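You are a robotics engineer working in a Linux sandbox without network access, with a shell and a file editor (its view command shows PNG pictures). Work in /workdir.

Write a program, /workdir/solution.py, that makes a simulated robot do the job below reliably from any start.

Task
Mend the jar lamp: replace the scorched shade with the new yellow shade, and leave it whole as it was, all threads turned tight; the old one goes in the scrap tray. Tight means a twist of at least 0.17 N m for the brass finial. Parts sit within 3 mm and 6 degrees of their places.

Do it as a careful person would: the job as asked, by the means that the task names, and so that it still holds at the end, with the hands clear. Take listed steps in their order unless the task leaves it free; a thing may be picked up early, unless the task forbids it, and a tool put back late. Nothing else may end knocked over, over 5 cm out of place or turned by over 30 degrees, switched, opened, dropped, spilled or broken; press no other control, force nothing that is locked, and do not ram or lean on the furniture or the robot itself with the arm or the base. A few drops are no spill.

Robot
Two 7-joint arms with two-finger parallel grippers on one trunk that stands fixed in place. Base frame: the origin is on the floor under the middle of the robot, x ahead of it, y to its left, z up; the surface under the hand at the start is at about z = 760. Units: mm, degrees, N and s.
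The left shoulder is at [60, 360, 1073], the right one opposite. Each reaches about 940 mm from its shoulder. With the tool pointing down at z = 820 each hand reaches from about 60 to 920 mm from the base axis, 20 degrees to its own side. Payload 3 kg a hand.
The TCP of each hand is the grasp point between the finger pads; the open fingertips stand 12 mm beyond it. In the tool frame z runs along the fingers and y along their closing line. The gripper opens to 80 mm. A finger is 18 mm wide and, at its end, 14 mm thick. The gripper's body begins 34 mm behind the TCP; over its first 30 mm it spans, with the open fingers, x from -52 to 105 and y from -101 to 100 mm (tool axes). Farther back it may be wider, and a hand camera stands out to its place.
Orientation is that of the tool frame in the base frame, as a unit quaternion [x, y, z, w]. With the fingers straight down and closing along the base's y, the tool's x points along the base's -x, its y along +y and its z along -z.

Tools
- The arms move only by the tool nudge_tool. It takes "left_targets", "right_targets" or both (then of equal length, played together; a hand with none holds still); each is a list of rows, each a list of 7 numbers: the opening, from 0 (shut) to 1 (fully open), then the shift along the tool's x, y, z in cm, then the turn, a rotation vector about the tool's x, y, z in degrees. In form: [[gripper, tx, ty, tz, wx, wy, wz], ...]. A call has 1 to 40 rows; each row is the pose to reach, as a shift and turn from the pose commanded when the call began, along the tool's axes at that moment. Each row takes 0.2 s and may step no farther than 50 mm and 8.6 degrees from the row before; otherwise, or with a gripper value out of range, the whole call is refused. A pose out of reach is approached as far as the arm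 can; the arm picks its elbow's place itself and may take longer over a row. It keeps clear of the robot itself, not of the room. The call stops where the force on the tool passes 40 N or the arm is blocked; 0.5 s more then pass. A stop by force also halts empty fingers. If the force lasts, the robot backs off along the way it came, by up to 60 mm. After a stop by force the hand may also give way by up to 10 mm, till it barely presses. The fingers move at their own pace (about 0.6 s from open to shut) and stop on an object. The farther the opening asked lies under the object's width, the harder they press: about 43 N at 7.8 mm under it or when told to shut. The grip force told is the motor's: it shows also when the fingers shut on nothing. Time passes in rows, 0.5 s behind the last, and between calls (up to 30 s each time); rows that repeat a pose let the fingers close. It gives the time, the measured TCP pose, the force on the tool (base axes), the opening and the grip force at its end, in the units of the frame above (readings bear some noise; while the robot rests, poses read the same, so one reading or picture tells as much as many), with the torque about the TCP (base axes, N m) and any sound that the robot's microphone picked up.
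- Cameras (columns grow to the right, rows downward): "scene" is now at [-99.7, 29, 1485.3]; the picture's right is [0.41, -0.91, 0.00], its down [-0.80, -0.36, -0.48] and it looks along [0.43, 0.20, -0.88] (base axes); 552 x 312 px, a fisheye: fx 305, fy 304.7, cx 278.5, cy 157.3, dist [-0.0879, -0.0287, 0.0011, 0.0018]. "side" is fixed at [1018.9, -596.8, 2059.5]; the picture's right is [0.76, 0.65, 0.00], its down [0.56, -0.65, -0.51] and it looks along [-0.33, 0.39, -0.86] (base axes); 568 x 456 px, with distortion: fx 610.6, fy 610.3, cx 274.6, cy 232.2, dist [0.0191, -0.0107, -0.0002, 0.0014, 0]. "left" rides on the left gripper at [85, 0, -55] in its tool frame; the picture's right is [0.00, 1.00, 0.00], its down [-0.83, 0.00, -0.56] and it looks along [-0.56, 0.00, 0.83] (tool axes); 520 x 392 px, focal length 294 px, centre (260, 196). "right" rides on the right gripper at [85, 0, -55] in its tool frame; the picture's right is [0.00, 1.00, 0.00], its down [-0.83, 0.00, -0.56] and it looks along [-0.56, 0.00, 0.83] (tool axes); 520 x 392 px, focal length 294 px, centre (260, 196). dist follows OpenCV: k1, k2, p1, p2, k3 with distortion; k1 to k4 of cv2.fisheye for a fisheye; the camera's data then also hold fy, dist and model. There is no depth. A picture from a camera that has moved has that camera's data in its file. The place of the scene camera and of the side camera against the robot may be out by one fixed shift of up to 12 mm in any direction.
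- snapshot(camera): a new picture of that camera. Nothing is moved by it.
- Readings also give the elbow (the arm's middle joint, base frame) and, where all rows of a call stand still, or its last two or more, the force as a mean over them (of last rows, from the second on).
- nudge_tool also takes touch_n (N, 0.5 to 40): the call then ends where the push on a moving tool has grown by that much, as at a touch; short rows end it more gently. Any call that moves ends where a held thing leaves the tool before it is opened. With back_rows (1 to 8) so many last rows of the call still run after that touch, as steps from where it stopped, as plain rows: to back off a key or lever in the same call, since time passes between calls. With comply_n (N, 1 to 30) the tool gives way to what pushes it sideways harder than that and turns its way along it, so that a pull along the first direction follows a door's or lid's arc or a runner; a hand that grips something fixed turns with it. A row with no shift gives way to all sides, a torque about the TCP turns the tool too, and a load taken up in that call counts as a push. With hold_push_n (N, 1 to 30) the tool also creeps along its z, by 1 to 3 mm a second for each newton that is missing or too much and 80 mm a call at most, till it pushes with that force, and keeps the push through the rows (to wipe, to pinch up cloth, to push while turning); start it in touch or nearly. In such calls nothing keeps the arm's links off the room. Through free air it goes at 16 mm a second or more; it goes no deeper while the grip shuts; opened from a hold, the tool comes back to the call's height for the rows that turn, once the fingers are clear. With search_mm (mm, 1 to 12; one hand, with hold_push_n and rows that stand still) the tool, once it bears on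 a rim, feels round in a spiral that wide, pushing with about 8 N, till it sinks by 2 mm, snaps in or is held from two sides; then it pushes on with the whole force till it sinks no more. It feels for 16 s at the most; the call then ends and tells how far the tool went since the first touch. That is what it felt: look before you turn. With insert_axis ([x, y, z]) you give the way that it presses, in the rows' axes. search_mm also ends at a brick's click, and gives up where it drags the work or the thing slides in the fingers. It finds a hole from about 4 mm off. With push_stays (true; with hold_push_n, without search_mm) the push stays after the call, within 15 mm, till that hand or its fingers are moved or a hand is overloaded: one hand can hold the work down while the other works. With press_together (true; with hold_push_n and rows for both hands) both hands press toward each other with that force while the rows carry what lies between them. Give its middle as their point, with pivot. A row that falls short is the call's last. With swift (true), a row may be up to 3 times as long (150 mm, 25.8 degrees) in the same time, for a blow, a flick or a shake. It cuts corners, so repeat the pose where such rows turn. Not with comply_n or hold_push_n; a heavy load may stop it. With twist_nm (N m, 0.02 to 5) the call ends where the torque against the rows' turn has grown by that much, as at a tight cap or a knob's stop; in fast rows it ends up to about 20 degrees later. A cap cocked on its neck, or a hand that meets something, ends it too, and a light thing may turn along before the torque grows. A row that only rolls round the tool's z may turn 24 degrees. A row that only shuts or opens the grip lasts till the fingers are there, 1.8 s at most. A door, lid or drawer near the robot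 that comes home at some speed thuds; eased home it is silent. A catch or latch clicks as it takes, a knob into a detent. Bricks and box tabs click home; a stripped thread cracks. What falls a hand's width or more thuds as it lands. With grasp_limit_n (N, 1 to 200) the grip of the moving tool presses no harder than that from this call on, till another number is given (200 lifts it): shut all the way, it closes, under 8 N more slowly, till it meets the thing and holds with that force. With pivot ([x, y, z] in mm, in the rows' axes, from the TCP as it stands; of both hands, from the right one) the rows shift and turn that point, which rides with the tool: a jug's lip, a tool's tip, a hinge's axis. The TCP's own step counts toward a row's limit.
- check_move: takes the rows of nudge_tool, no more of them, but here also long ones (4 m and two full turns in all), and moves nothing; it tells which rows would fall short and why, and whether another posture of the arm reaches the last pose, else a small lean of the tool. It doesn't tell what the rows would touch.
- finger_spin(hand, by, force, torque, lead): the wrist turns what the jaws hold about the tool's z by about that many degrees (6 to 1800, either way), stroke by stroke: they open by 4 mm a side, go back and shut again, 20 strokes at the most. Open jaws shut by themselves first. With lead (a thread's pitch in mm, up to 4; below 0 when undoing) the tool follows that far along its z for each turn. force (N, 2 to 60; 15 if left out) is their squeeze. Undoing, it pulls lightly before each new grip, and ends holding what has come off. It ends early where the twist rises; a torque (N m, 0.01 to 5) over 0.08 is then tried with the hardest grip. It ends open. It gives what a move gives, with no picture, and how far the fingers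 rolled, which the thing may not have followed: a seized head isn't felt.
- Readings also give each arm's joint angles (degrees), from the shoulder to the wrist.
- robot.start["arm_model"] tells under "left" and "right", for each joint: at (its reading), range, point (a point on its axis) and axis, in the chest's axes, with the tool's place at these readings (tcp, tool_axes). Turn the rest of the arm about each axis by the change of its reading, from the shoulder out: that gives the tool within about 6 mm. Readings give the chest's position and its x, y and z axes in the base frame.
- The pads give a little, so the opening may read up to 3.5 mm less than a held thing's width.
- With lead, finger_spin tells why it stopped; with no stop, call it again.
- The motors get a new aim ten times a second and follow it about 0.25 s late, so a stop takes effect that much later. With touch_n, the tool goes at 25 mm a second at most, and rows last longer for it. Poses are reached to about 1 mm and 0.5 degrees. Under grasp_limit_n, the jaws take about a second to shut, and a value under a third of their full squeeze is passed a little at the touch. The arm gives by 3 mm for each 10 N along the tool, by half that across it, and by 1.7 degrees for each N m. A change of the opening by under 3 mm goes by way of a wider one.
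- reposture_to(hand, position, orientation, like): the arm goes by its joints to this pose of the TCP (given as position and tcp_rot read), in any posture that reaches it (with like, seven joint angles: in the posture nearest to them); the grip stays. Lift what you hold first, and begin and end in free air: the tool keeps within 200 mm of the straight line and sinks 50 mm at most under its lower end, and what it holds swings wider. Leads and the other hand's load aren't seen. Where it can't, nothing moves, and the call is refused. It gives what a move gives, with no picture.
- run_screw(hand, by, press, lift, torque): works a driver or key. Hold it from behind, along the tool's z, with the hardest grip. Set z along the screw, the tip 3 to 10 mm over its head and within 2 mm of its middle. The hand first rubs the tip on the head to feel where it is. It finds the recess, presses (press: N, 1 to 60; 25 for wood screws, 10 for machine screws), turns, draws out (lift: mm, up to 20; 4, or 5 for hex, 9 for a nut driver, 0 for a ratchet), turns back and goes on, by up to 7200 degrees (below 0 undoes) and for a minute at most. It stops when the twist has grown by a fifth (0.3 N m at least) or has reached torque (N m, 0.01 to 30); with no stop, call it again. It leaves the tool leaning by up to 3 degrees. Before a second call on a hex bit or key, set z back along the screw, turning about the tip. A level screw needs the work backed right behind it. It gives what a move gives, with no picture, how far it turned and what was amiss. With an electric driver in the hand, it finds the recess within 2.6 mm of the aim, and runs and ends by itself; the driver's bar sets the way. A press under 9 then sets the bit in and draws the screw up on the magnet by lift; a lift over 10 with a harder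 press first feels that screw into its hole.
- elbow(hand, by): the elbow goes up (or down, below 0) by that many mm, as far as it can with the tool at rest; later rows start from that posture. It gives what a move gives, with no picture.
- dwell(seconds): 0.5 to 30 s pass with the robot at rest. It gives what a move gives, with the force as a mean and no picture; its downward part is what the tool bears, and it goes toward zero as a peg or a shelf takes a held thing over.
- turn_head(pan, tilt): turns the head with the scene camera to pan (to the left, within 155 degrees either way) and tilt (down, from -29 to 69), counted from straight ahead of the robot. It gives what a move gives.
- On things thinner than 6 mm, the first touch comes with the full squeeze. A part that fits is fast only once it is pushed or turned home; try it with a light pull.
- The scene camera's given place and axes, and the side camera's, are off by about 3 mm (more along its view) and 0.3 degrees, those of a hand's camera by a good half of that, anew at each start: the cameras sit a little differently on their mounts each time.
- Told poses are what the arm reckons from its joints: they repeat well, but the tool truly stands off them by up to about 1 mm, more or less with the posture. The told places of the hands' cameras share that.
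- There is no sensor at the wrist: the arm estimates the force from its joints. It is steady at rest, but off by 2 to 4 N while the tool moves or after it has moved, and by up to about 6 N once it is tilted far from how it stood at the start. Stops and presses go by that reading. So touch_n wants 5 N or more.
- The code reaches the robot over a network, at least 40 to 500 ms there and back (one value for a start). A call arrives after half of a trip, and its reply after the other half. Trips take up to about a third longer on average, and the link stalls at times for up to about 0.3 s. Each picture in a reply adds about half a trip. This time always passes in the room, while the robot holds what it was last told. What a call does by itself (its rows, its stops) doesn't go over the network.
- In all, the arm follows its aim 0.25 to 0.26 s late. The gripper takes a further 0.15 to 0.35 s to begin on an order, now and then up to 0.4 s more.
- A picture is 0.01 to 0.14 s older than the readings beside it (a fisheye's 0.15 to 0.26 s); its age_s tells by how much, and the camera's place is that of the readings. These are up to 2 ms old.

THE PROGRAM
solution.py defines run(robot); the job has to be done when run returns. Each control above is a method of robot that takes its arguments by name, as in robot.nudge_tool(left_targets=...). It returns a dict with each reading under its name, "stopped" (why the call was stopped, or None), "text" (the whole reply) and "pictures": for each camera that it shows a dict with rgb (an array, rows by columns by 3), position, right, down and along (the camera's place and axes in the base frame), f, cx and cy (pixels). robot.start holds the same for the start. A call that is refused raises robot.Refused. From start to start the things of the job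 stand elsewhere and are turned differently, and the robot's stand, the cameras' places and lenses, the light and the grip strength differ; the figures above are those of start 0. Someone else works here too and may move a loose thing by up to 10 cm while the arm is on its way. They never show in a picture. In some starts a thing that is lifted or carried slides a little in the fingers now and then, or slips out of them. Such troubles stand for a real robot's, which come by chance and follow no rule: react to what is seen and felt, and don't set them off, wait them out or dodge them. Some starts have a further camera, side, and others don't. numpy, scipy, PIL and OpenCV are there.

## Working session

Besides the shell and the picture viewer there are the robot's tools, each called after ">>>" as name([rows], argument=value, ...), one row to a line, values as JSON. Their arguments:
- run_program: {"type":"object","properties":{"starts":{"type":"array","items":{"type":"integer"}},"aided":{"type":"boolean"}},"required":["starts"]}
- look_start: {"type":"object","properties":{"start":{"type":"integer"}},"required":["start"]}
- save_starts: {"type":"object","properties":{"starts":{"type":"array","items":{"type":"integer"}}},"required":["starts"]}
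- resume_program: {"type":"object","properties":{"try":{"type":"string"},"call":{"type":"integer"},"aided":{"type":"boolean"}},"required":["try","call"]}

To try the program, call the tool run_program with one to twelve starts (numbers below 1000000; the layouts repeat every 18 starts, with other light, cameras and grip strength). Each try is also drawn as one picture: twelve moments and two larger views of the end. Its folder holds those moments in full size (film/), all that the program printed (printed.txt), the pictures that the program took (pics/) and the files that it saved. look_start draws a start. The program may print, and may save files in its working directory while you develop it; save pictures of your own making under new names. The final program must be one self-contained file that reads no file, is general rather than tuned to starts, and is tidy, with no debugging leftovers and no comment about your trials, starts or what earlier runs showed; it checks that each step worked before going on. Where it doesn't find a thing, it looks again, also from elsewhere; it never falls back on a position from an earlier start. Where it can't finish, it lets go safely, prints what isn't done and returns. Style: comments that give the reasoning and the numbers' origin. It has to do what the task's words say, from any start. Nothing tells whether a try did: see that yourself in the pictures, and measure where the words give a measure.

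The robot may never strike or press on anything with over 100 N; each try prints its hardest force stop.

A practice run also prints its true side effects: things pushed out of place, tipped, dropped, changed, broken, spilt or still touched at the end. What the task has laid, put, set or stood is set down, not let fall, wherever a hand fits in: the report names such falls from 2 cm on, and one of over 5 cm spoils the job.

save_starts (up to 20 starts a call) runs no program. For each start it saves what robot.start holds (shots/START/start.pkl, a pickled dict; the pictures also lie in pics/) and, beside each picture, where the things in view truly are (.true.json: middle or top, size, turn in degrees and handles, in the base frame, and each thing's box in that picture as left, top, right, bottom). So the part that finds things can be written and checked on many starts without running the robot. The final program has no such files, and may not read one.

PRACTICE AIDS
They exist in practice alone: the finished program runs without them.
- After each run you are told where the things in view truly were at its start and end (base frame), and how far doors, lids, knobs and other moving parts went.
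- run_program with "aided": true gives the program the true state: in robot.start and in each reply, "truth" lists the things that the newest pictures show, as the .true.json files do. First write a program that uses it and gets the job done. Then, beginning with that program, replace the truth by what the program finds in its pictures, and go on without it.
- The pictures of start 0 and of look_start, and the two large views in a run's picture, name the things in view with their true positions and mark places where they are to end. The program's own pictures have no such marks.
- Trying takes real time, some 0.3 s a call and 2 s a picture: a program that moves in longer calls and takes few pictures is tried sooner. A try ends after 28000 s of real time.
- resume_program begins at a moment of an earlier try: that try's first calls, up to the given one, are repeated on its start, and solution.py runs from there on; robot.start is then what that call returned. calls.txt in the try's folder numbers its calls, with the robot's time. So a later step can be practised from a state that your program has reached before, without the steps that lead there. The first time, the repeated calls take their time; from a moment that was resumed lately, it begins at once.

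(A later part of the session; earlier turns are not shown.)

>>> run_program(starts=[0,12,14,4,2,10], aided=true)

```text
start 0: the program ran to its end; ended at 624 s after 443 calls; force stops 0; side effects: none; picture: runs/019_start0/film.png
truly, at the start (base frame, mm): blue jar lamp middle [601.0, -41.0, 849.0], turned -105.0 degrees; yellow shade middle [648.0, 373.0, 805.0], turned -134.0 degrees; brass finial middle [601.0, -41.0, 944.0], turned -105.0 degrees; scorched shade middle [601.0, -41.0, 890.0], turned -105.0 degrees; scrap tray top [611.0, -317.0, 764.0], turned -84.0 degrees; scrap tray middle [611.0, -317.0, 780.0], turned -84.0 degrees
truly, at the end (base frame, mm): blue jar lamp middle [610.0, -34.0, 849.0], turned -114.0 degrees; yellow shade middle [611.0, -35.0, 890.0], turned 122.0 degrees; brass finial middle [610.0, -34.0, 944.0], turned -149.0 degrees; scorched shade middle [608.0, -317.0, 809.0], turned -150.0 degrees; scrap tray top [611.0, -317.0, 764.0], turned -84.0 degrees
truly, parts that move: peg lever turns from 0 (shut) to 15 (open) degrees: -0 at the start, -0 to -0 on the way, -0 at the end; peg lever turns from 0 (shut) to 15 (open) degrees: 7.3 at the start, 7.3 to 7.3 on the way, 7.3 at the end; peg lever turns from 0 (shut) to 15 (open) degrees: 7.3 at the start, 7.3 to 7.3 on the way, 7.3 at the end; peg lever turns from 0 (shut) to 15 (open) degrees: -0 at the start, -0 to -0 on the way, -0 at the end; peg lever turns from 0 (shut) to 15 (open) degrees: -0 at the start, -0 to -0 on the way, -0 at the end; peg lever turns from 0 (shut) to 15 (open) degrees: -0 at the start, -0 to -0 on the way, -0 at the end; peg lever turns from 0 (shut) to 15 (open) degrees: -0 at the start, -0 to -0 on the way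, -0 at the end; peg lever turns from 0 (shut) to 15 (open) degrees: -0 at the start, -0 to -0 on the way, -0 at the end
Done: find the lamp, the yellow shade and the tray.
Done: take the finial off.
Done: put the scorched shade in the tray.
Done: seat the yellow shade on the lamp.
Setback: the finial has left the fingers.
The finial was tightened to 0.27 N m.
Done: screw the finial on tight.
Done: check the lamp.
calls 443 views 60 t 624.5

start 12: the program ran to its end; ended at 836 s after 491 calls; force stops 0; side effects: none; picture: runs/019_start12/film.png
truly, at the start (base frame, mm): blue jar lamp middle [773.0, -45.0, 849.0], turned -135.0 degrees; yellow shade middle [702.0, 234.0, 805.0], turned -24.0 degrees; brass finial middle [773.0, -45.0, 944.0], turned -135.0 degrees; scorched shade middle [773.0, -45.0, 890.0], turned -135.0 degrees; scrap tray top [694.0, -358.0, 764.0], turned -90.0 degrees; scrap tray middle [694.0, -358.0, 780.0], turned -90.0 degrees
truly, at the end (base frame, mm): blue jar lamp middle [787.0, -30.0, 849.0], turned -161.0 degrees; yellow shade middle [787.0, -32.0, 890.0], turned -164.0 degrees; brass finial middle [787.0, -30.0, 944.0], turned -115.0 degrees; scorched shade middle [694.0, -359.0, 809.0], turned 75.0 degrees; scrap tray top [694.0, -358.0, 764.0], turned -90.0 degrees
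truly, parts that move: peg lever turns from 0 (shut) to 15 (open) degrees: 7.3 at the start, 7.3 to 7.3 on the way, 7.3 at the end; peg lever turns from 0 (shut) to 15 (open) degrees: 7.3 at the start, 7.3 to 7.3 on the way, 7.3 at the end; peg lever turns from 0 (shut) to 15 (open) degrees: -0 at the start, -0 to -0 on the way, -0 at the end; peg lever turns from 0 (shut) to 15 (open) degrees: -0 at the start, -0 to -0 on the way, -0 at the end; peg lever turns from 0 (shut) to 15 (open) degrees: -0 at the start, -0 to -0 on the way, -0 at the end; peg lever turns from 0 (shut) to 15 (open) degrees: -0 at the start, -0 to -0 on the way, -0 at the end; peg lever turns from 0 (shut) to 15 (open) degrees: -0 at the start, -0 to -0 on the way, -0 at the end; peg lever turns from 0 (shut) to 15 (open) degrees: -0 at the start, -0 to -0 on the way, -0 at the end
Done: find the lamp, the yellow shade and the tray.
Done: take the finial off.
Done: put the scorched shade in the tray.
Setback: the yellow shade has left the fingers.
Done: seat the yellow shade on the lamp.
Setback: the finial has been moved.
The finial was tightened to 0.36 N m.
Done: screw the finial on tight.
Done: check the lamp.
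calls 491 views 62 t 836.2

start 14: the program ran to its end; ended at 727 s after 491 calls; force stops 0; side effects: none; picture: runs/019_start14/film.png
truly, at the start (base frame, mm): blue jar lamp middle [804.0, -77.0, 849.0], turned 179.0 degrees; yellow shade middle [617.0, 2.0, 805.0], turned -130.0 degrees; brass finial middle [804.0, -77.0, 944.0], turned 179.0 degrees; scorched shade middle [804.0, -77.0, 890.0], turned 179.0 degrees; scrap tray top [656.0, -462.0, 764.0], turned -101.0 degrees
truly, at the end (base frame, mm): blue jar lamp middle [797.0, -73.0, 849.0], turned -178.0 degrees; yellow shade middle [796.0, -72.0, 890.0], turned 93.0 degrees; brass finial middle [797.0, -73.0, 944.0], turned -35.0 degrees; scorched shade middle [655.0, -460.0, 809.0], turned 75.0 degrees; scrap tray top [657.0, -462.0, 764.0], turned -101.0 degrees
truly, parts that move: peg lever turns from 0 (shut) to 15 (open) degrees: 7.3 at the start, 7.3 to 7.3 on the way, 7.3 at the end; peg lever turns from 0 (shut) to 15 (open) degrees: 7.3 at the start, 7.3 to 7.3 on the way, 7.3 at the end; peg lever turns from 0 (shut) to 15 (open) degrees: -0 at the start, -0 to -0 on the way, -0 at the end; peg lever turns from 0 (shut) to 15 (open) degrees: -0 at the start, -0 to -0 on the way, -0 at the end; peg lever turns from 0 (shut) to 15 (open) degrees: 7.3 at the start, 7.3 to 7.3 on the way, 7.3 at the end; peg lever turns from 0 (shut) to 15 (open) degrees: -0 at the start, -0 to -0 on the way, -0 at the end; peg lever turns from 0 (shut) to 15 (open) degrees: -0 at the start, -0 to -0 on the way, -0 at the end; peg lever turns from 0 (shut) to 15 (open) degrees: -0 at the start, -0 to -0 on the way, -0 at the end
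Done: find the lamp, the yellow shade and the tray.
Done: take the finial off.
Done: put the scorched shade in the tray.
Done: seat the yellow shade on the lamp.
The finial was tightened to 0.42 N m.
Done: screw the finial on tight.
Done: check the lamp.
calls 491 views 52 t 726.9

start 4: the program ran to its end; ended at 487 s after 342 calls; force stops 0; side effects: none; picture: runs/019_start4/film.png
truly, at the start (base frame, mm): blue jar lamp middle [637.0, 214.0, 849.0], turned -110.0 degrees; yellow shade middle [673.0, 424.0, 805.0], turned -96.0 degrees; brass finial middle [637.0, 214.0, 944.0], turned -110.0 degrees; scorched shade middle [637.0, 214.0, 890.0], turned -110.0 degrees; scrap tray top [691.0, -210.0, 764.0], turned -75.0 degrees; scrap tray middle [691.0, -210.0, 780.0], turned -75.0 degrees; clothes peg middle [869.0, -75.0, 765.0], turned 78.0 degrees; peg lever middle [876.0, -73.0, 765.0], turned to -0.0 degrees (shut 0.0, open 15.0)
truly, at the end (base frame, mm): blue jar lamp middle [637.0, 215.0, 849.0], turned -112.0 degrees; yellow shade middle [635.0, 215.0, 890.0], turned -113.0 degrees; brass finial middle [637.0, 215.0, 944.0], turned 129.0 degrees; scorched shade middle [686.0, -211.0, 809.0], turned 91.0 degrees; scrap tray top [691.0, -210.0, 764.0], turned -75.0 degrees
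truly, parts that move: peg lever turns from 0 (shut) to 15 (open) degrees: -0 at the start, -0 to 7.3 on the way, 7.3 at the end; peg lever turns from 0 (shut) to 15 (open) degrees: 7.3 at the start, 7.3 to 7.3 on the way, 7.3 at the end; peg lever turns from 0 (shut) to 15 (open) degrees: 7.3 at the start, 7.3 to 7.3 on the way, 7.3 at the end; peg lever turns from 0 (shut) to 15 (open) degrees: -0 at the start, -0 to -0 on the way, -0 at the end; peg lever turns from 0 (shut) to 15 (open) degrees: -0 at the start, -0 to -0 on the way, -0 at the end; peg lever turns from 0 (shut) to 15 (open) degrees: -0 at the start, -0 to -0 on the way, -0 at the end; peg lever turns from 0 (shut) to 15 (open) degrees: -0 at the start, -0 to -0 on the way, -0 at the end; peg lever turns from 0 (shut) to 15 (open) degrees: -0 at the start, -0 to -0 on the way, -0 at the end
Done: find the lamp, the yellow shade and the tray.
Done: take the finial off.
Done: put the scorched shade in the tray.
Done: seat the yellow shade on the lamp.
The finial was tightened to 0.36 N m.
Done: screw the finial on tight.
Stopped, as the lamp is not whole. Not done: check the lamp.
calls 342 views 52 t 487.1

start 2: the program ran to its end; ended at 573 s after 340 calls; force stops 0; side effects: none; picture: runs/019_start2/film.png
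truly, at the start (base frame, mm): blue jar lamp middle [553.0, 173.0, 849.0], turned -56.0 degrees; yellow shade middle [507.0, 404.0, 805.0], turned -95.0 degrees; brass finial middle [553.0, 173.0, 944.0], turned -56.0 degrees; scorched shade middle [553.0, 173.0, 890.0], turned -56.0 degrees; scrap tray top [543.0, -253.0, 764.0], turned -82.0 degrees; scrap tray middle [543.0, -253.0, 780.0], turned -82.0 degrees; clothes peg middle [719.0, -125.0, 765.0], turned 78.0 degrees; peg lever middle [726.0, -123.0, 765.0], turned to -0.0 degrees (shut 0.0, open 15.0); clothes peg middle [857.0, 11.0, 910.0], turned 16.0 degrees; peg lever middle [862.0, 6.0, 907.0], turned to 7.3 degrees (shut 0.0, open 15.0); clothes peg middle [912.0, -141.0, 939.0], turned 26.0 degrees; peg lever middle [913.0, -135.0, 934.0], turned to 7.3 degrees (shut 0.0, open 15.0); clothes peg middle [714.0, -280.0, 765.0], turned 60.0 degrees; clothes peg middle [790.0, -162.0, 774.0], turned 22.0 degrees; peg lever middle [796.0, -166.0, 774.0], turned to -0.0 degrees (shut 0.0, open 15.0); peg lever middle [721.0, -280.0, 765.0], turned to -0.0 degrees (shut 0.0, open 15.0)
truly, at the end (base frame, mm): blue jar lamp middle [557.0, 175.0, 849.0], turned -58.0 degrees; yellow shade middle [559.0, 175.0, 890.0], turned 179.0 degrees; brass finial middle [557.0, 175.0, 944.0], turned -175.0 degrees; scorched shade middle [542.0, -253.0, 809.0], turned -150.0 degrees; scrap tray top [543.0, -253.0, 764.0], turned -82.0 degrees
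truly, parts that move: peg lever turns from 0 (shut) to 15 (open) degrees: -0 at the start, -0 to -0 on the way, -0 at the end; peg lever turns from 0 (shut) to 15 (open) degrees: 7.3 at the start, 7.3 to 7.3 on the way, 7.3 at the end; peg lever turns from 0 (shut) to 15 (open) degrees: 7.3 at the start, 7.3 to 7.3 on the way, 7.3 at the end; peg lever turns from 0 (shut) to 15 (open) degrees: -0 at the start, -0 to -0 on the way, -0 at the end; peg lever turns from 0 (shut) to 15 (open) degrees: -0 at the start, -0 to -0 on the way, -0 at the end; peg lever turns from 0 (shut) to 15 (open) degrees: 7.3 at the start, 7.3 to 7.3 on the way, 7.3 at the end; peg lever turns from 0 (shut) to 15 (open) degrees: -0 at the start, -0 to -0 on the way, -0 at the end; peg lever turns from 0 (shut) to 15 (open) degrees: -0 at the start, -0 to -0 on the way, -0 at the end
Done: find the lamp, the yellow shade and the tray.
Done: take the finial off.
Done: put the scorched shade in the tray.
Done: seat the yellow shade on the lamp.
The finial was tightened to 0.26 N m.
Done: screw the finial on tight.
Done: check the lamp.
calls 340 views 52 t 572.5

start 10: the program ran to its end; ended at 592 s after 425 calls; force stops 0; side effects: none; picture: runs/019_start10/film.png
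truly, at the start (base frame, mm): blue jar lamp middle [757.0, 16.0, 849.0], turned -125.0 degrees; yellow shade middle [675.0, 332.0, 805.0], turned -139.0 degrees; brass finial middle [757.0, 16.0, 944.0], turned -125.0 degrees; scorched shade middle [757.0, 16.0, 890.0], turned -125.0 degrees; scrap tray top [679.0, -191.0, 764.0], turned -88.0 degrees; scrap tray middle [679.0, -191.0, 780.0], turned -88.0 degrees
truly, at the end (base frame, mm): blue jar lamp middle [775.0, 2.0, 849.0], turned -83.0 degrees; yellow shade middle [776.0, 2.0, 890.0], turned 148.0 degrees; brass finial middle [775.0, 2.0, 944.0], turned -9.0 degrees; scorched shade middle [678.0, -191.0, 809.0], turned 90.0 degrees; scrap tray top [679.0, -191.0, 764.0], turned -88.0 degrees
truly, parts that move: peg lever turns from 0 (shut) to 15 (open) degrees: 7.3 at the start, 7.3 to 7.3 on the way, 7.3 at the end; peg lever turns from 0 (shut) to 15 (open) degrees: 7.3 at the start, 7.3 to 7.3 on the way, 7.3 at the end; peg lever turns from 0 (shut) to 15 (open) degrees: -0 at the start, -0 to -0 on the way, -0 at the end; peg lever turns from 0 (shut) to 15 (open) degrees: -0 at the start, -0 to -0 on the way, -0 at the end; peg lever turns from 0 (shut) to 15 (open) degrees: 7.3 at the start, 7.3 to 7.3 on the way, 7.3 at the end; peg lever turns from 0 (shut) to 15 (open) degrees: -0 at the start, -0 to -0 on the way, -0 at the end; peg lever turns from 0 (shut) to 15 (open) degrees: -0 at the start, -0 to -0 on the way, -0 at the end; peg lever turns from 0 (shut) to 15 (open) degrees: -0 at the start, -0 to -0 on the way, -0 at the end
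Done: find the lamp, the yellow shade and the tray.
Done: take the finial off.
Done: put the scorched shade in the tray.
Done: seat the yellow shade on the lamp.
Setback: the lamp is not as it was a moment ago.
Setback: the lamp is not as it was a moment ago.
Stopped, as the finial is out of reach. Not done: screw the finial on tight; check the lamp.
calls 425 views 57 t 591.6
```

```bash
cd /workdir && ls && wc -l src/* && cat build.sh && cat src/a_head.py
```

```text
build.sh
dev
pics
runs
shots
solution.py
src
start0
v
  121 src/a_head.py
  457 src/b_vision.py
  196 src/c_arm.py
  671 src/d_job.py
   83 src/z_debug.py
 1528 total
#!/bin/bash
cd /workdir
if [ "$1" = dev ]; then cat src/[a-z]_*.py > solution.py; else cat src/[a-y]_*.py > solution.py; fi
python3 -c "import ast;ast.parse(open('solution.py').read())" && wc -l solution.py; python3 -m pyflakes solution.py 2>/dev/null
"""Mend the jar lamp: finial off, scorched shade to the tray, yellow shade on, finial tight.

Everything is found with the two hand cameras by fitting the outlines of the parts to the edges
in a picture. Every step begins with empty hands and a look, and ends with a look that checks it,
so a step that meets trouble (a thing moved, slid or slipped) can simply be begun again.

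Lengths are in mm, angles in degrees, forces in N and torques in N m, all in the base frame.
"""
from dataclasses import dataclass
from functools import partial
from itertools import chain, product
from typing import NamedTuple

import cv2
import numpy as np
from scipy.spatial.transform import Rotation

# ---- The parts. Sizes are measured from pictures; only the table's height is given by the task.
TABLE = 760.0
SHADE_RADIUS, SHADE_HEIGHT = 71.0, 90.0
RIM_WIRE = 1.7                      # radius of the bound wire that forms either rim
SPOKE_WIRE = 1.5                    # radius of the three spokes
SPOKE_ENDS = ((12.0, -8.4), (69.3, -2.9))   # (radius, height under the top) at hub and at rim
HUB_RADIUS, HUB_HOLE = 12.2, 3.5
HUB_TOP, HUB_BOTTOM = -8.6, -10.2   # under the shade's top
SADDLE_THICKNESS = 3.0              # the disc on the harp that the hub lies on; as wide as the hub
STUD_RADIUS, STUD_HEIGHT = 3.2, 14.0
JAR_RADIUS, JAR_MIDDLE = 54.0, 40.0
HARP_RADIUS = 32.0
NECK_PROFILE = ((8.0, 0.0), (8.0, 15.4))    # the finial, as (radius, height over its base)
HEAD_PROFILE = ((12.25, 15.4), (12.25, 29.3), (7.0, 33.3), (1.0, 35.4))
HEAD_WIDTH = 24.0                   # across the twelve flats
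THREAD_PITCH, THREAD_TURNS = 1.0, 6.0
TRAY_HALF, TRAY_WALL, TRAY_HEIGHT, TRAY_FLOOR = 100.0, 5.0, 40.0, 4.0

# Heights of a shade's top where it can stand, and of the saddle.
ON_TABLE = TABLE + SHADE_HEIGHT
IN_TRAY = ON_TABLE + TRAY_FLOOR
ON_LAMP = TABLE + 175.0
SADDLE = ON_LAMP + HUB_BOTTOM

UP = np.array([0.0, 0.0, 1.0])


class Setback(Exception):
    """Something went wrong that a fresh attempt at the step may mend."""


class GiveUp(Exception):
    """The job cannot go on."""


# ---- Geometry

def unit(v):
    return v / np.maximum(np.linalg.norm(v, axis=-1, keepdims=True), 1e-9)


def wrap(angle, period=360.0):
    return (angle + period / 2) % period - period / 2


def turn(vector):
    return Rotation.from_rotvec(vector, degrees=True).as_matrix()


def turn_vector(matrix):
    return Rotation.from_matrix(matrix).as_rotvec(degrees=True)


def about_z(angle):
    return turn(angle * UP)


def heading(v):
    return float(np.degrees(np.arctan2(v[1], v[0])))


def apart(a, b):
    """Distance in plan."""
    return np.linalg.norm(np.asarray(a)[..., :2] - np.asarray(b)[..., :2], axis=-1)


def at_height(p, z):
    return np.array([p[0], p[1], z])


def square_grid(half, step, heights=(0.0,)):
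    ticks = np.arange(-half, half + 1e-6, step)
    return np.stack(np.meshgrid(ticks, ticks, heights), -1).reshape(-1, 3)


class Pose(NamedTuple):
    """A frame: origin p, axes as the columns of R."""
    p: np.ndarray
    R: np.ndarray

    def __matmul__(self, other):
        return Pose(self.p + self.R @ other.p, self.R @ other.R)

    def inverse(self):
        return Pose(-self.R.T @ self.p, self.R.T)

    def place(self, points):
        return np.asarray(points) @ self.R.T + self.p

    def shifted(self, by):
        return Pose(self.p + by, self.R)

    @property
    def yaw(self):
        return heading(self.R[:, 0])

    @property
    def tilt(self):
        return float(np.degrees(np.arccos(np.clip(self.R[2, 2], -1, 1))))


def upright(p, yaw=0.0):
    return Pose(np.array(p, float), about_z(yaw))
```

```bash
cd /workdir && cat src/c_arm.py
```

```text
# ---- The arms. A hand's frame is the tool's, turned so that z points back from the fingertips
# and x the way its camera looks: with the fingers straight down, its pose is simply upright.

FLIP = np.diag([-1.0, 1.0, -1.0])
CAMERA_MOUNT = np.array([-85.0, 0.0, 55.0])
FULL_OPENING = 80.0
# From the arm model: the wrist's centre lies 207 mm over the TCP and 88 mm nearer the shoulder,
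# and gets 719 mm from it at full stretch. The last joint turns 164 degrees either way.
WRIST_UP, WRIST_BACK, STRETCH, WRIST_RANGE = 207.0, 88.0, 717.0, 155.0
TOUCH = 6.0                         # N; the force reading wanders by up to 4 N on the move


def box(xs, ys, zs):
    return np.array(list(product(xs, ys, zs)), float)


def finger_pieces(width):
    """Both fingers as convex pieces: the pad's end, and the wider part behind it."""
    pieces = []
    for side in (-1, 1):
        def section(half, inner, outer, z):
            return box((-half, half), side * (width / 2 + np.array([inner, outer])), [z])
        pieces += [np.vstack([section(10, 0, 15, -9), section(10, 0, 15, 10)]),
                   np.vstack([section(10, 4, 15, 8), section(12, 14, 30, 36)])]
    return pieces


class Hand:
    def __init__(self, robot, side, readings):
        self.robot, self.side, self.readings = robot, side, readings
        self.outward = 1 if side == 'left' else -1
        self.shoulder = np.array([60.0, 360.0 * self.outward, 1073.0])
        self.opening = FULL_OPENING
        self.mount, self.calibrated = CAMERA_MOUNT, False
        self.load = self.held = None        # the part that it carries, and its pose in the hand

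    def read(self, name):
        return self.readings[f'{self.side}_{name}']

    @property
    def pose(self):
        return Pose(np.array(self.read('position'), float),
                    Rotation.from_quat(self.read('tcp_rot')).as_matrix() @ FLIP)

    @property
    def width(self):
        return self.read('gripper_width')

    # -- Reach

    def bearing(self, p):
        return heading(p - self.shoulder)

    def wrist(self, pose):
        """The last joint's angle from the middle of its range, at that pose."""
        return wrap(pose.yaw - self.bearing(pose.p) + 45 * self.outward)

    def above(self, p, wrist):
        """The upright pose at p with the last joint at that angle."""
        return upright(p, wrist + self.bearing(p) - 45 * self.outward)

    def wrist_centre(self, pose):
        shoulder = pose.inverse().place(self.shoulder)
        return pose.place(WRIST_UP * UP + WRIST_BACK * unit(at_height(shoulder, 0)))

    def to_spare(self, pose):
        """How much farther out the hand could be, in that attitude and at that height."""
        arm = self.wrist_centre(pose) - self.shoulder
        return np.sqrt(max(STRETCH ** 2 - arm[2] ** 2, 0)) - np.hypot(*arm[:2])

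    def reaches(self, pose, short=0.0):
        return self.to_spare(pose) >= -short and abs(self.wrist(pose)) <= WRIST_RANGE

    def nearest(self, pose):
        """The pose, drawn toward the shoulder as far as the reach demands."""
        outward = unit(at_height(pose.p - self.shoulder, 0))
        return pose.shifted(min(self.to_spare(pose), 0) * outward)

    # -- Moves. Each gives the reason why the robot stopped it, or None.

    def call(self, control, **arguments):
        try:
            self.readings.update(control(**arguments))
        except self.robot.Refused as refusal:
            raise Setback(f'a call was refused: {refusal}') from None
        # A spoke keeps the fingers 3 mm apart; on nothing they shut all the way.
        if self.load and self.width < 1.2:
            name, self.load = self.load.name, None
            raise Setback(f'the {name} has left the fingers')
        return self.readings['stopped']

    def rows(self, steps):
        """steps: (shift, turn vector) pairs in the hand's frame, from where it is now."""
        return {f'{self.side}_targets': [[self.opening / FULL_OPENING, *(FLIP @ shift / 10).tolist(),
                                          *(FLIP @ angle).tolist()] for shift, angle in steps]}

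    def nudge(self, steps, **options):
        return self.call(self.robot.nudge_tool, **self.rows(steps), **options)

    def path(self, goal, pace):
        """Poses on a straight line, pace mm apart; the wrist turns the way its range allows."""
        start = self.pose
        sweep = (self.wrist(goal) + self.bearing(goal.p)
                 - self.wrist(start) - self.bearing(start.p))
        lean = turn_vector(start.R.T @ about_z(-sweep) @ goal.R)
        count = 1 + int(max(np.linalg.norm(goal.p - start.p) / pace,
                            (abs(sweep) + np.linalg.norm(lean)) / 7.5))
        return [Pose(start.p + share * (goal.p - start.p),
                     about_z(share * sweep) @ start.R @ turn(share * lean))
                for share in np.arange(1, count + 1) / count]

    def steps_to(self, poses):
        steps = [self.pose.inverse() @ pose for pose in poses]
        return [(step.p, turn_vector(step.R)) for step in steps]

    def can_go(self, goal):
        """Asks the robot: a hand that leans far meets limits that reaches() doesn't know."""
        rows = self.rows(self.steps_to(self.path(goal, 40.0)[::-3][::-1]))
        return 'fall short' not in self.robot.check_move(**rows)['text']

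    def move(self, goal, pace=40.0, **options):
        path = self.path(goal, pace)
        for first in range(0, len(path), 22):       # 22 rows stay under half a turn
            stopped = self.nudge(self.steps_to(path[first:first + 22]), **options)
            if stopped:
                return stopped
        return None

    def roll(self, angle, pace=23.0, after_lift=0.0, **options):
        """About its own z, pace degrees a row; counter-clockwise seen from above."""
        angles = np.linspace(0, angle, 1 + int(np.ceil(abs(angle) / pace)))[0 if after_lift else 1:]
        return self.nudge([(after_lift * UP, part * UP) for part in angles], **options)

    def stay(self, rows=1, **options):
        return self.nudge([(0 * UP, 0 * UP)] * rows, **options)

    def rest(self, seconds=0.5):
        self.call(self.robot.dwell, seconds=seconds)

    def set_fingers(self, opening):
        if abs(opening - self.opening) > 1 or self.width < opening - 2:
            self.opening = opening
            self.stay()

    # -- Moves that must go through

    def go(self, goal, pace=40.0):
        """Through free air."""
        stopped = self.move(self.nearest(goal), pace)
        if stopped:
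            raise Setback(f'the {self.side} hand was stopped: {stopped}')

    def go_exactly(self, goal, pace=15.0):
        """A move lands up to 1 mm off, differently each time; a poor landing is tried again."""
        for _ in range(3):
            self.go(goal, pace)
            if np.linalg.norm(self.nearest(goal).p - self.pose.p) < 0.8:
                break

    def rise(self, z, pace=25.0):
        if self.pose.p[2] < z - 2:
            self.go(Pose(at_height(self.pose.p, z), self.pose.R), pace)

    def feel_toward(self, goal, pace=5.0):
        """Slowly toward the goal, until something is touched; gives the distance that is left.
        A stop is believed only if a second go gets no farther, as the reading has stray jumps."""
        goal, left = self.nearest(goal), np.inf
        for _ in range(5):
            stopped = self.move(goal, pace, touch_n=TOUCH)
            before, left = left, np.linalg.norm(goal.p - self.pose.p)
            if not stopped or left < 4 or before - left < 4:
                break
        return left

    # -- Its camera

    def look(self):
        self.rest()         # the arm goes on settling for a moment after a move
        pose = self.pose
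        picture = self.robot.snapshot(camera=self.side)['pictures'][self.side]
        return View(picture, pose.place(self.mount),
                    [pose.place(piece) for piece in finger_pieces(self.width)])

    def correct_mount(self, hand_poses, sightings, true_z):
        """The camera sits some mm off its stated place. That error turns with the hand while
        a thing stays put, so sightings of one point from several sides tell the two apart."""
        design = np.vstack([np.c_[np.eye(2), -pose.R[:2, :2]] for pose in hand_poses])
        seen = np.array(sightings)
        solution = np.linalg.lstsq(design, seen[:, :2].ravel(), rcond=None)[0]
        if np.abs(design @ solution - seen[:, :2].ravel()).max() > 1.0:
            raise Setback('the shade did not stay put while the camera was checked on it')
        self.mount = self.mount + [*solution[2:], true_z - seen[:, 2].mean()]
        self.calibrated = True
        return at_height(solution, true_z)
```

```bash
cd /workdir && sed -n 1,420p src/d_job.py
```

```text
# ---- The job

TRAVEL = ON_LAMP + 80.0             # TCP height at which fingers and a finial clear the lamp
CARRY = ON_LAMP + 105.0             # ... and at which a shade's lower rim does
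SPOKE_GRIP = np.array([45.0, 0.0, -5.0])    # in a shade's frame; a finger's width clear of the rim
SPOKE_OPENING, FINIAL_OPENING = 24.0, 40.0
HEAD_GRIP = 24.0                    # TCP over the finial's base: the pads cover its flats
HARP_PLAY = 28.0                    # a lifted shade may go this far aside and not touch the harp
STROKE = 270.0
BACK_OFF = 11.0                     # how far the arm gives under the hardest push used here
TIGHT = 0.17
TWIST_AIM = 0.29                    # leaves room for the reading's error of about 0.05 N m

GRIPPER_POINTS = np.vstack([box(np.linspace(-105, 52, 9), np.linspace(-101, 101, 11), [34, 64]),
                            box([-105], [-30, 0, 30], [90]), lathe([(55, 110), (60, 160), (60, 220)])])
WRIST_POINTS = lathe([(0, -65), (46, -46), (65, 0)])


@dataclass(eq=False)
class Part:
    name: str
    pose: Pose = None               # where it was last seen


class Job:
    def __init__(self, robot):
        readings = dict(robot.start)
        self.hands = [Hand(robot, side, readings) for side in ('left', 'right')]
        self.old, self.new = Part('scorched shade'), Part('yellow shade')
        self.finial = Part('finial')
        self.lamp = None            # the pose of a shade that is seated on it
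        self.gap = 0.0              # between hub and finial; None while the finial is off
        self.spoke_yaw = None       # how the old shade's spokes stood
        self.tray = None
        self.table = TableMap()

    # -- Getting about

    def park(self, hand):
        home = upright([420, 400 * hand.outward, 1200])
        if np.linalg.norm(hand.pose.p - home.p) > 20:
            hand.rise(TRAVEL)
            hand.go(home)

    def travel(self, hand, goal, pace=40.0):
        """Over everything to the goal, with the other hand out of the way."""
        self.park(next(other for other in self.hands if other is not hand))
        level = CARRY if hand.load in (self.old, self.new) else TRAVEL
        if apart(hand.pose.p, goal.p) > 25:
            hand.rise(level)
            hand.go(Pose(at_height(goal.p, max(goal.p[2], level)), goal.R), pace)
        hand.go(goal, pace)

    def nearest_hand(self, p):
        return min(self.hands, key=lambda hand: apart(p, hand.shoulder))

    def look_down(self, hand, p, z):
        """A look with the TCP at height z, in which the place p is well in sight."""
        yaw = hand.pose.yaw
        if abs(hand.wrist(upright(p, yaw))) > 135:
            yaw = hand.bearing(p)
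        # The clear part of the picture is about 25 degrees ahead of straight down.
        ahead = max((z + CAMERA_MOUNT[2] - p[2]) * 0.47 + CAMERA_MOUNT[0], 0)
        self.travel(hand, upright(at_height(p, z) - about_z(yaw) @ [ahead, 0, 0], yaw))
        return hand.look()

    def overviews(self, rounds=3):
        """Views of the whole table, from other sides each round."""
        for x, y, yaw in ((450, 210, 0), (520, 330, -30), (420, 200, 30))[:rounds]:
            for hand in self.hands:
                hand.rise(TRAVEL)
                hand.go(upright([x, y * hand.outward, 1270], yaw * hand.outward))
                view = hand.look()
                self.table.add(view)
                yield view

    def standing_things(self, but=None):
        """(place, radius, top) of upright cylinders that hold the lamp and the shades."""
        things = [(self.lamp.p, JAR_RADIUS, ON_LAMP - SHADE_HEIGHT),
                  (self.lamp.p, HARP_RADIUS, SADDLE + STUD_HEIGHT)]
        return things + [(shade.pose.p, SHADE_RADIUS, shade.pose.p[2])
                         for shade in (self.old, self.new) if shade is not but]

    def clearance(self, hand, grip, opening, but=None):
        """How far the hand at that pose keeps from the things that are known; below 0 also
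        where it would touch the table."""
        tips = box((-9, 9), (-opening / 2 - 14, opening / 2 + 14), [-12])
        points = np.vstack([grip.place(np.vstack([GRIPPER_POINTS, tips, *finger_pieces(opening)])),
                            hand.wrist_centre(grip) + WRIST_POINTS])
        gaps = [np.maximum(apart(points, p) - radius, points[:, 2] - top)
                for p, radius, top in self.standing_things(but)]
        in_tray = self.tray.inverse().place(points)
        gaps.append(np.maximum(abs(abs(in_tray[:, :2]).max(1) - TRAY_HALF) - TRAY_WALL,
                               in_tray[:, 2]))
        return np.min(gaps) if points[:, 2].min() > TABLE + 2 else -1.0

    def free_spot(self, part, hands, near, avoid=()):
        """A bare place on the table for the part, which those hands reach."""
        cells, room = self.table.cells.reshape(-1, 3), self.table.room().ravel()
        from_tray = abs(self.tray.inverse().place(cells)[:, :2]).max(1) - TRAY_HALF
        from_tall = np.min([apart(cells, p) - radius
                            for p, radius, _ in self.standing_things(part)], 0)
        room = np.min([room, from_tray, from_tall, *(apart(cells, p) - 30 for p in avoid)], 0)
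        if part is self.finial:
            # The gripper's body, 146 mm to its corners, comes down lower than a shade is tall.
            room, needed = np.minimum(room, np.minimum(from_tall, apart(cells, self.lamp.p)
                                                       - SHADE_RADIUS) - 90), 35
        else:
            room, needed = np.minimum(room, apart(cells, self.finial.pose.p) - 30), SHADE_RADIUS + 5
        merit = np.minimum(room, needed + 35) - 0.05 * apart(cells, near)
        for hand in hands:
            merit[apart(cells, hand.shoulder) > 750] = -np.inf
        best = merit.argmax()
        if room[best] < needed or merit[best] == -np.inf:
            raise Setback(f'there is no room on the table for the {part.name}')
        return cells[best]

    # -- Finding things

    def survey(self):
        on_lamp, on_table, trays = [], [], []
        for count, view in enumerate(self.overviews(), 1):
            on_lamp += find_shades(view, ON_LAMP, partial(shade_outline, on_lamp=True, gap=0))
            on_table += [(evidence + wall_yellowness(view, pose), pose)
                         for evidence, pose in sure(find_shades(view, ON_TABLE, shade_outline))]
            trays += find_tray(view)
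            if count % 2 == 0 and sure(on_lamp) and sure(on_table) and sure(trays):
                self.lamp = self.old.pose = sure(on_lamp)[0][1]
                self.new.pose, self.tray = sure(on_table)[0][1], sure(trays)[0][1]
                self.finial.pose, self.spoke_yaw = self.lamp.shifted(HUB_TOP * UP), self.lamp.yaw
                return
        raise Setback('the lamp, the yellow shade and the tray were not all in sight')

    def is_seated(self, shade):
        return (apart(shade.pose.p, self.lamp.p) < 3 and abs(shade.pose.p[2] - ON_LAMP) < 3
                and shade.pose.tilt < 4)

    def shape_at(self, z):
        if z > ON_LAMP - 10:
            return partial(shade_outline, on_lamp=True, gap=self.gap)
        return shade_outline

    def spot_shade(self, view, shade):
        """Looks for the shade in the view: first where it was, then wherever it can stand."""
        def searches():
            yield [settle_shade(view, shade.pose, self.shape_at(shade.pose.p[2]))]
            for z in sorted((ON_LAMP, ON_TABLE), key=lambda z: abs(z - shade.pose.p[2])):
                yield find_shades(view, z, self.shape_at(z))

        other = self.new if shade is self.old else self.old
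        for found in searches():
            for _, pose in sure(found):
                if apart(pose.p, other.pose.p) > 110:       # two shades can't stand closer
                    shade.pose = upright(pose.p, pose.yaw) if pose.tilt < 2 else pose
                    return True
        return False

    def search_shade(self, hand, shade):
        views = chain((self.look_down(hand, shade.pose.p, z) for z in (1120,)), self.overviews())
        if not any(self.spot_shade(view, shade) for view in views):
            raise Setback(f'the {shade.name} is nowhere in sight')

    def calibrate(self, hand, shade):
        """Three looks all round a shade that stands at a known height."""
        true_z = min((ON_LAMP, ON_TABLE, IN_TRAY), key=lambda z: abs(z - shade.pose.p[2]))
        if true_z != ON_LAMP:
            true_z = IN_TRAY if self.is_in_tray(shade.pose.p, 0) else ON_TABLE
        place, first = hand.pose.p, 120 * np.sign(hand.wrist(hand.pose) or 1)
        poses, sightings = [], []
        for wrist in (first, 0, -first):
            hand.go(hand.above(place, wrist))
            view = hand.look()
            evidence, pose = settle_shade(view, upright(shade.pose.p, shade.pose.yaw),
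                                          self.shape_at(true_z), LEVEL)
            if evidence < SURE:
                raise Setback(f'the {shade.name} is no longer where it was')
            poses.append(hand.pose)
            sightings.append(pose.p)
        shade.pose = upright(hand.correct_mount(poses, sightings, true_z), pose.yaw)

    def inspect(self, hand, shade):
        """Fixes the shade's pose from close above it."""
        for _ in range(4):
            expected = shade.pose
            view = self.look_down(hand, expected.p, expected.p[2] + 60)
            if not self.spot_shade(view, shade):
                self.search_shade(hand, shade)
            elif np.linalg.norm(shade.pose.p - expected.p) < 25:
                if not hand.calibrated and shade.pose.tilt < 2:
                    self.calibrate(hand, shade)
                    view = hand.look()
                if shade.pose.tilt < 2 and abs(shade.pose.p[2] - ON_LAMP) < 3:
                    self.lamp = upright(shade.pose.p, shade.pose.yaw)
                    self.gap = finial_gap(view, self.lamp)
                return
        raise Setback(f'the {shade.name} could not be seen from close by')

    def is_in_tray(self, p, radius):
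        return abs(self.tray.inverse().place(p)[:2]).max() < TRAY_HALF - TRAY_WALL - radius

    def inspect_tray(self):
        hand = self.nearest_hand(self.tray.p)
        views = chain((self.look_down(hand, self.tray.p, z) for z in (1080,)), self.overviews())
        for view in views:
            found = sure(find_tray(view))
            if found:
                self.tray = found[0][1]
                return
        raise Setback('the tray is nowhere in sight')

    def inspect_bare_lamp(self, hand):
        for z in (SADDLE + 90, SADDLE + 170):
            view = self.look_down(hand, self.lamp.p, z)
            guess = upright(at_height(self.lamp.p, SADDLE))
            found = sure([settle_saddle(view, guess, 10)]) or sure(find_saddle(view))
            if found:
                self.lamp = upright(at_height(found[0][1].p, ON_LAMP), self.lamp.yaw)
                return
        raise Setback("the lamp's bare stud is not in sight")

    def spot_finial(self, view, within):
        """Looks for the loose finial in the view, within so many mm of where it was."""
        floor = TABLE + TRAY_FLOOR * self.is_in_tray(self.finial.pose.p, 0)
        hubs = [self.lamp.p, self.old.pose.p, self.new.pose.p]
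        for _, pose in sure(find_finial(view, floor)):
            # The hub of a shade is brass, too, and of the same size.
            pixel = view.project(pose.place(20 * UP))
            if (apart(pose.p, self.finial.pose.p) < within
                    and all(apart(view.project(hub + HUB_TOP * UP), pixel) > 15 for hub in hubs)):
                self.finial.pose = pose
                return True
        return False

    # -- Shades

    def shade_grips(self, shade, hand):
        """(merit, grip in the shade's frame) for every way that this hand can take a spoke."""
        for spoke, outside in product((0, 120, 240), (0, 180)):
            grip = upright(about_z(spoke) @ SPOKE_GRIP, spoke + outside)
            pose = shade.pose @ grip
            lifted = Pose(at_height(pose.p, CARRY), pose.R)
            clearance = self.clearance(hand, pose, SPOKE_OPENING, but=shade)
            if hand.reaches(pose.shifted(20 * UP)) and hand.reaches(lifted, HARP_PLAY) and clearance > 3:
                # With the camera over the hub, rather than outside the rim, the hub is in sight.
                yield (min(clearance, 30) + min(hand.to_spare(pose), 40) / 2 - outside / 3
                       - max(abs(hand.wrist(pose)) - 130, 0)), grip

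    def shade_goals(self, hand, grip, top, yaw=None):
        """(merit, pose) for the ways to stand a shade with its top there, spokes at yaw if given."""
        for angle in range(0, 360, 15):
            goal = upright(top, angle + (yaw or 0))
            pose = goal @ grip
            lifted = Pose(at_height(pose.p, CARRY), pose.R)
            if hand.reaches(pose.shifted(22 * UP)) and hand.reaches(lifted, HARP_PLAY):
                yield (min(hand.to_spare(lifted), 20) - abs(hand.wrist(pose)) / 20
                       + 25 * (yaw is not None and angle % 120 == 0)), goal

    def plan_carry(self, shade, top, yaw=None, hands=None):
        """The best (hand, grip, goal) to bring the shade's top there; None if there is none."""
        plans = [(grip_merit + goal_merit, hand, grip, goal)
                 for hand in hands or self.hands
                 for grip_merit, grip in self.shade_grips(shade, hand)
                 for goal_merit, goal in self.shade_goals(hand, grip, top, yaw)]
        return max(plans, key=lambda plan: plan[0])[1:] if plans else None

    def see_held_shade(self, hand):
        """Measures how the shade hangs in the fingers, and gives the view."""
        view, shade = hand.look(), hand.load
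        evidence, shade.pose = settle_shade(view, hand.pose @ hand.held, shade_outline,
                                            (9, 9, 9, 9, 9, 9))
        if evidence < LIKELY:
            raise Setback(f'the {shade.name} is not in the hand as it should be')
        hand.held = hand.pose.inverse() @ shade.pose
        return view

    def pick_shade(self, hand, shade, grip):
        hand.set_fingers(SPOKE_OPENING)
        self.travel(hand, (shade.pose @ grip).shifted(45 * UP))
        expected = shade.pose
        if not self.spot_shade(hand.look(), shade) or apart(shade.pose.p, expected.p) > 6:
            raise Setback(f'the {shade.name} has been moved')
        hand.go((shade.pose @ grip).shifted(22 * UP))
        if hand.feel_toward(shade.pose @ grip) > 4:
            raise Setback(f'the fingers met something over the {shade.name}')
        hand.set_fingers(0)
        if not 1.2 < hand.width < 8:
            raise Setback(f'the fingers missed the spoke of the {shade.name}')
        hand.load, hand.held = shade, hand.pose.inverse() @ shade.pose
        hand.rise(hand.pose.p[2] + 20, pace=5)      # straight up, until the hub is off the stud
        hand.rise(CARRY)
        self.see_held_shade(hand)

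    def release(self, hand, opening):
        hand.load = None
        hand.set_fingers(opening)
        hand.go(hand.pose @ upright(45 * UP), pace=15)

    def lower_shade(self, hand, goal):
        """The last few mm, by feel; lets go only of a shade that is seen to stand at the goal."""
        shade = hand.load
        hand.feel_toward(goal.shifted(-1 * UP) @ hand.held.inverse(), pace=3)
        self.see_held_shade(hand)
        if abs(shade.pose.p[2] - goal.p[2]) > 3 or shade.pose.tilt > 5:
            raise Setback(f'the {shade.name} did not come down onto its place')
        self.release(hand, SPOKE_OPENING)

    def stand_shade(self, hand, goal):
        self.travel(hand, goal.shifted(55 * UP) @ hand.held.inverse(), pace=25)
        self.see_held_shade(hand)
        self.lower_shade(hand, goal)

    def seat_shade(self, hand, goal):
        """Hub over stud. From 60 mm up, the camera sees the saddle past the hub's edge."""
        self.travel(hand, Pose(at_height(goal.p, CARRY + 5), goal.R) @ hand.held.inverse(), pace=25)
        if hand.feel_toward(goal.shifted(62 * UP) @ hand.held.inverse()) > 8:
            raise Setback('the shade met something on its way over the harp')
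        view = self.see_held_shade(hand)
        evidence, saddle = settle_saddle(view, upright(at_height(goal.p, SADDLE)), 8)
        if evidence < LIKELY:
            raise Setback('the stud is not in sight through the shade')
        self.lamp = upright(at_height(saddle.p, ON_LAMP), self.lamp.yaw)
        goal = Pose(self.lamp.p, goal.R)
        hand.go_exactly(goal.shifted((STUD_HEIGHT + 5) * UP) @ hand.held.inverse())
        self.lower_shade(hand, goal)

    def fetch_shade(self, shade, top, yaw=None):
        """Takes the shade up in a way that lets its top be brought there; gives (hand, goal).
        Where no hand reaches both places, one hands it to the other by way of the table."""
        for _ in range(2):
            plan = self.plan_carry(shade, top, yaw)
            hand = plan[0] if plan else self.nearest_hand(shade.pose.p)
            self.inspect(hand, shade)
            direct = self.plan_carry(shade, top, yaw, [hand])
            if not direct and plan:
                continue
            plan = direct or self.plan_carry(
                shade, at_height(self.free_spot(shade, self.hands, top), ON_TABLE), hands=[hand])
            if not plan:
                break
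            self.pick_shade(hand, shade, plan[1])
            if direct:
                return hand, plan[2]
            self.stand_shade(hand, plan[2])
        raise Setback(f'the {shade.name} is out of reach')

    def scrap_old_shade(self):
        self.inspect_tray()
        self.inspect(self.nearest_hand(self.tray.p), self.old) if self.is_in_tray(self.old.pose.p, 0) else None
        if not self.is_scrapped():
            self.stand_shade(*self.fetch_shade(self.old, at_height(self.tray.p, IN_TRAY)))
            self.inspect(self.nearest_hand(self.tray.p), self.old)
            if not self.is_scrapped():
                raise Setback('the scorched shade does not stand in the tray')

    def is_scrapped(self):
        pose = self.old.pose
        return (self.is_in_tray(pose.p, SHADE_RADIUS - 6) and abs(pose.p[2] - IN_TRAY) < 3
                and pose.tilt < 4)

    def fit_new_shade(self):
        if not self.is_seated(self.new):
            plan = self.plan_carry(self.new, self.lamp.p, self.spoke_yaw)
            self.inspect_bare_lamp(plan[0] if plan else self.nearest_hand(self.lamp.p))
            hand, goal = self.fetch_shade(self.new, self.lamp.p, self.spoke_yaw)
            self.seat_shade(hand, goal)
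            self.inspect(hand, self.new)
            if not self.is_seated(self.new):
                raise Setback('the yellow shade is not seated on the lamp')

    # -- The finial

    def head_grip(self, hand, wrist):
        return hand.above(self.lamp.p + (HUB_TOP + max(self.gap, 0) + HEAD_GRIP) * UP, wrist)

    def watch_lamp(self, hand, shade):
        """A look from where the hand is: the lamp's place and turn, and the finial's gap."""
        view = hand.look()
        guess = best_spoke_yaw(view, self.lamp)     # a shade spins freely once the finial is loose
        evidence, pose = settle_shade(view, guess, self.shape_at(ON_LAMP), LEVEL)
        gap = finial_gap(view, pose)
        if evidence < LIKELY or gap is None:
            raise Setback('the lamp is not as it was a moment ago')
        self.lamp = shade.pose = pose
        self.gap = gap

    def grip_head(self, hand, shade, wrist):
        """Shuts the fingers on the finial on the lamp, well centred lest they drag the lamp."""
        hand.set_fingers(FINIAL_OPENING)
        if np.linalg.norm(hand.pose.p - self.head_grip(hand, wrist).p) < 8:
            # After a push the arm's aim lies deeper than the hand, and the next move goes there.
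            hand.roll(wrist - hand.wrist(hand.pose), after_lift=BACK_OFF)
        else:
            self.travel(hand, self.head_grip(hand, wrist).shifted(30 * UP))
        self.watch_lamp(hand, shade)
        goal = self.head_grip(hand, wrist)
        if not hand.reaches(goal, short=2):
            raise GiveUp('the finial is out of reach')
        if hand.pose.p[2] > goal.p[2] + 20 and hand.feel_toward(goal.shifted(5 * UP)) > 4:
            raise Setback('the fingers met something beside the finial')
        hand.go_exactly(goal)
        hand.set_fingers(0)
        if abs(hand.width - HEAD_WIDTH) > 3:
            raise Setback("the fingers are not on the finial's head")

    def lamp_push(self, hand):
        """A push that keeps the lamp from turning along, yet is far from making the pads slide."""
        return float(np.clip(0.42 * hand.read('grip_force'), 8, 20))

    def unscrew(self, hand):
        for _ in range(20):
            self.grip_head(hand, self.old, -STROKE / 2)
            gap, stroke = self.gap, STROKE
            if gap < 1.2:
                yaw, push = self.lamp.yaw, self.lamp_push(hand)
                hand.stay(4, hold_push_n=push, push_stays=True)
                hand.roll(24, pace=4, hold_push_n=push)
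                self.watch_lamp(hand, self.old)
                if abs(wrap(self.lamp.yaw - yaw, 120)) > 12:
```

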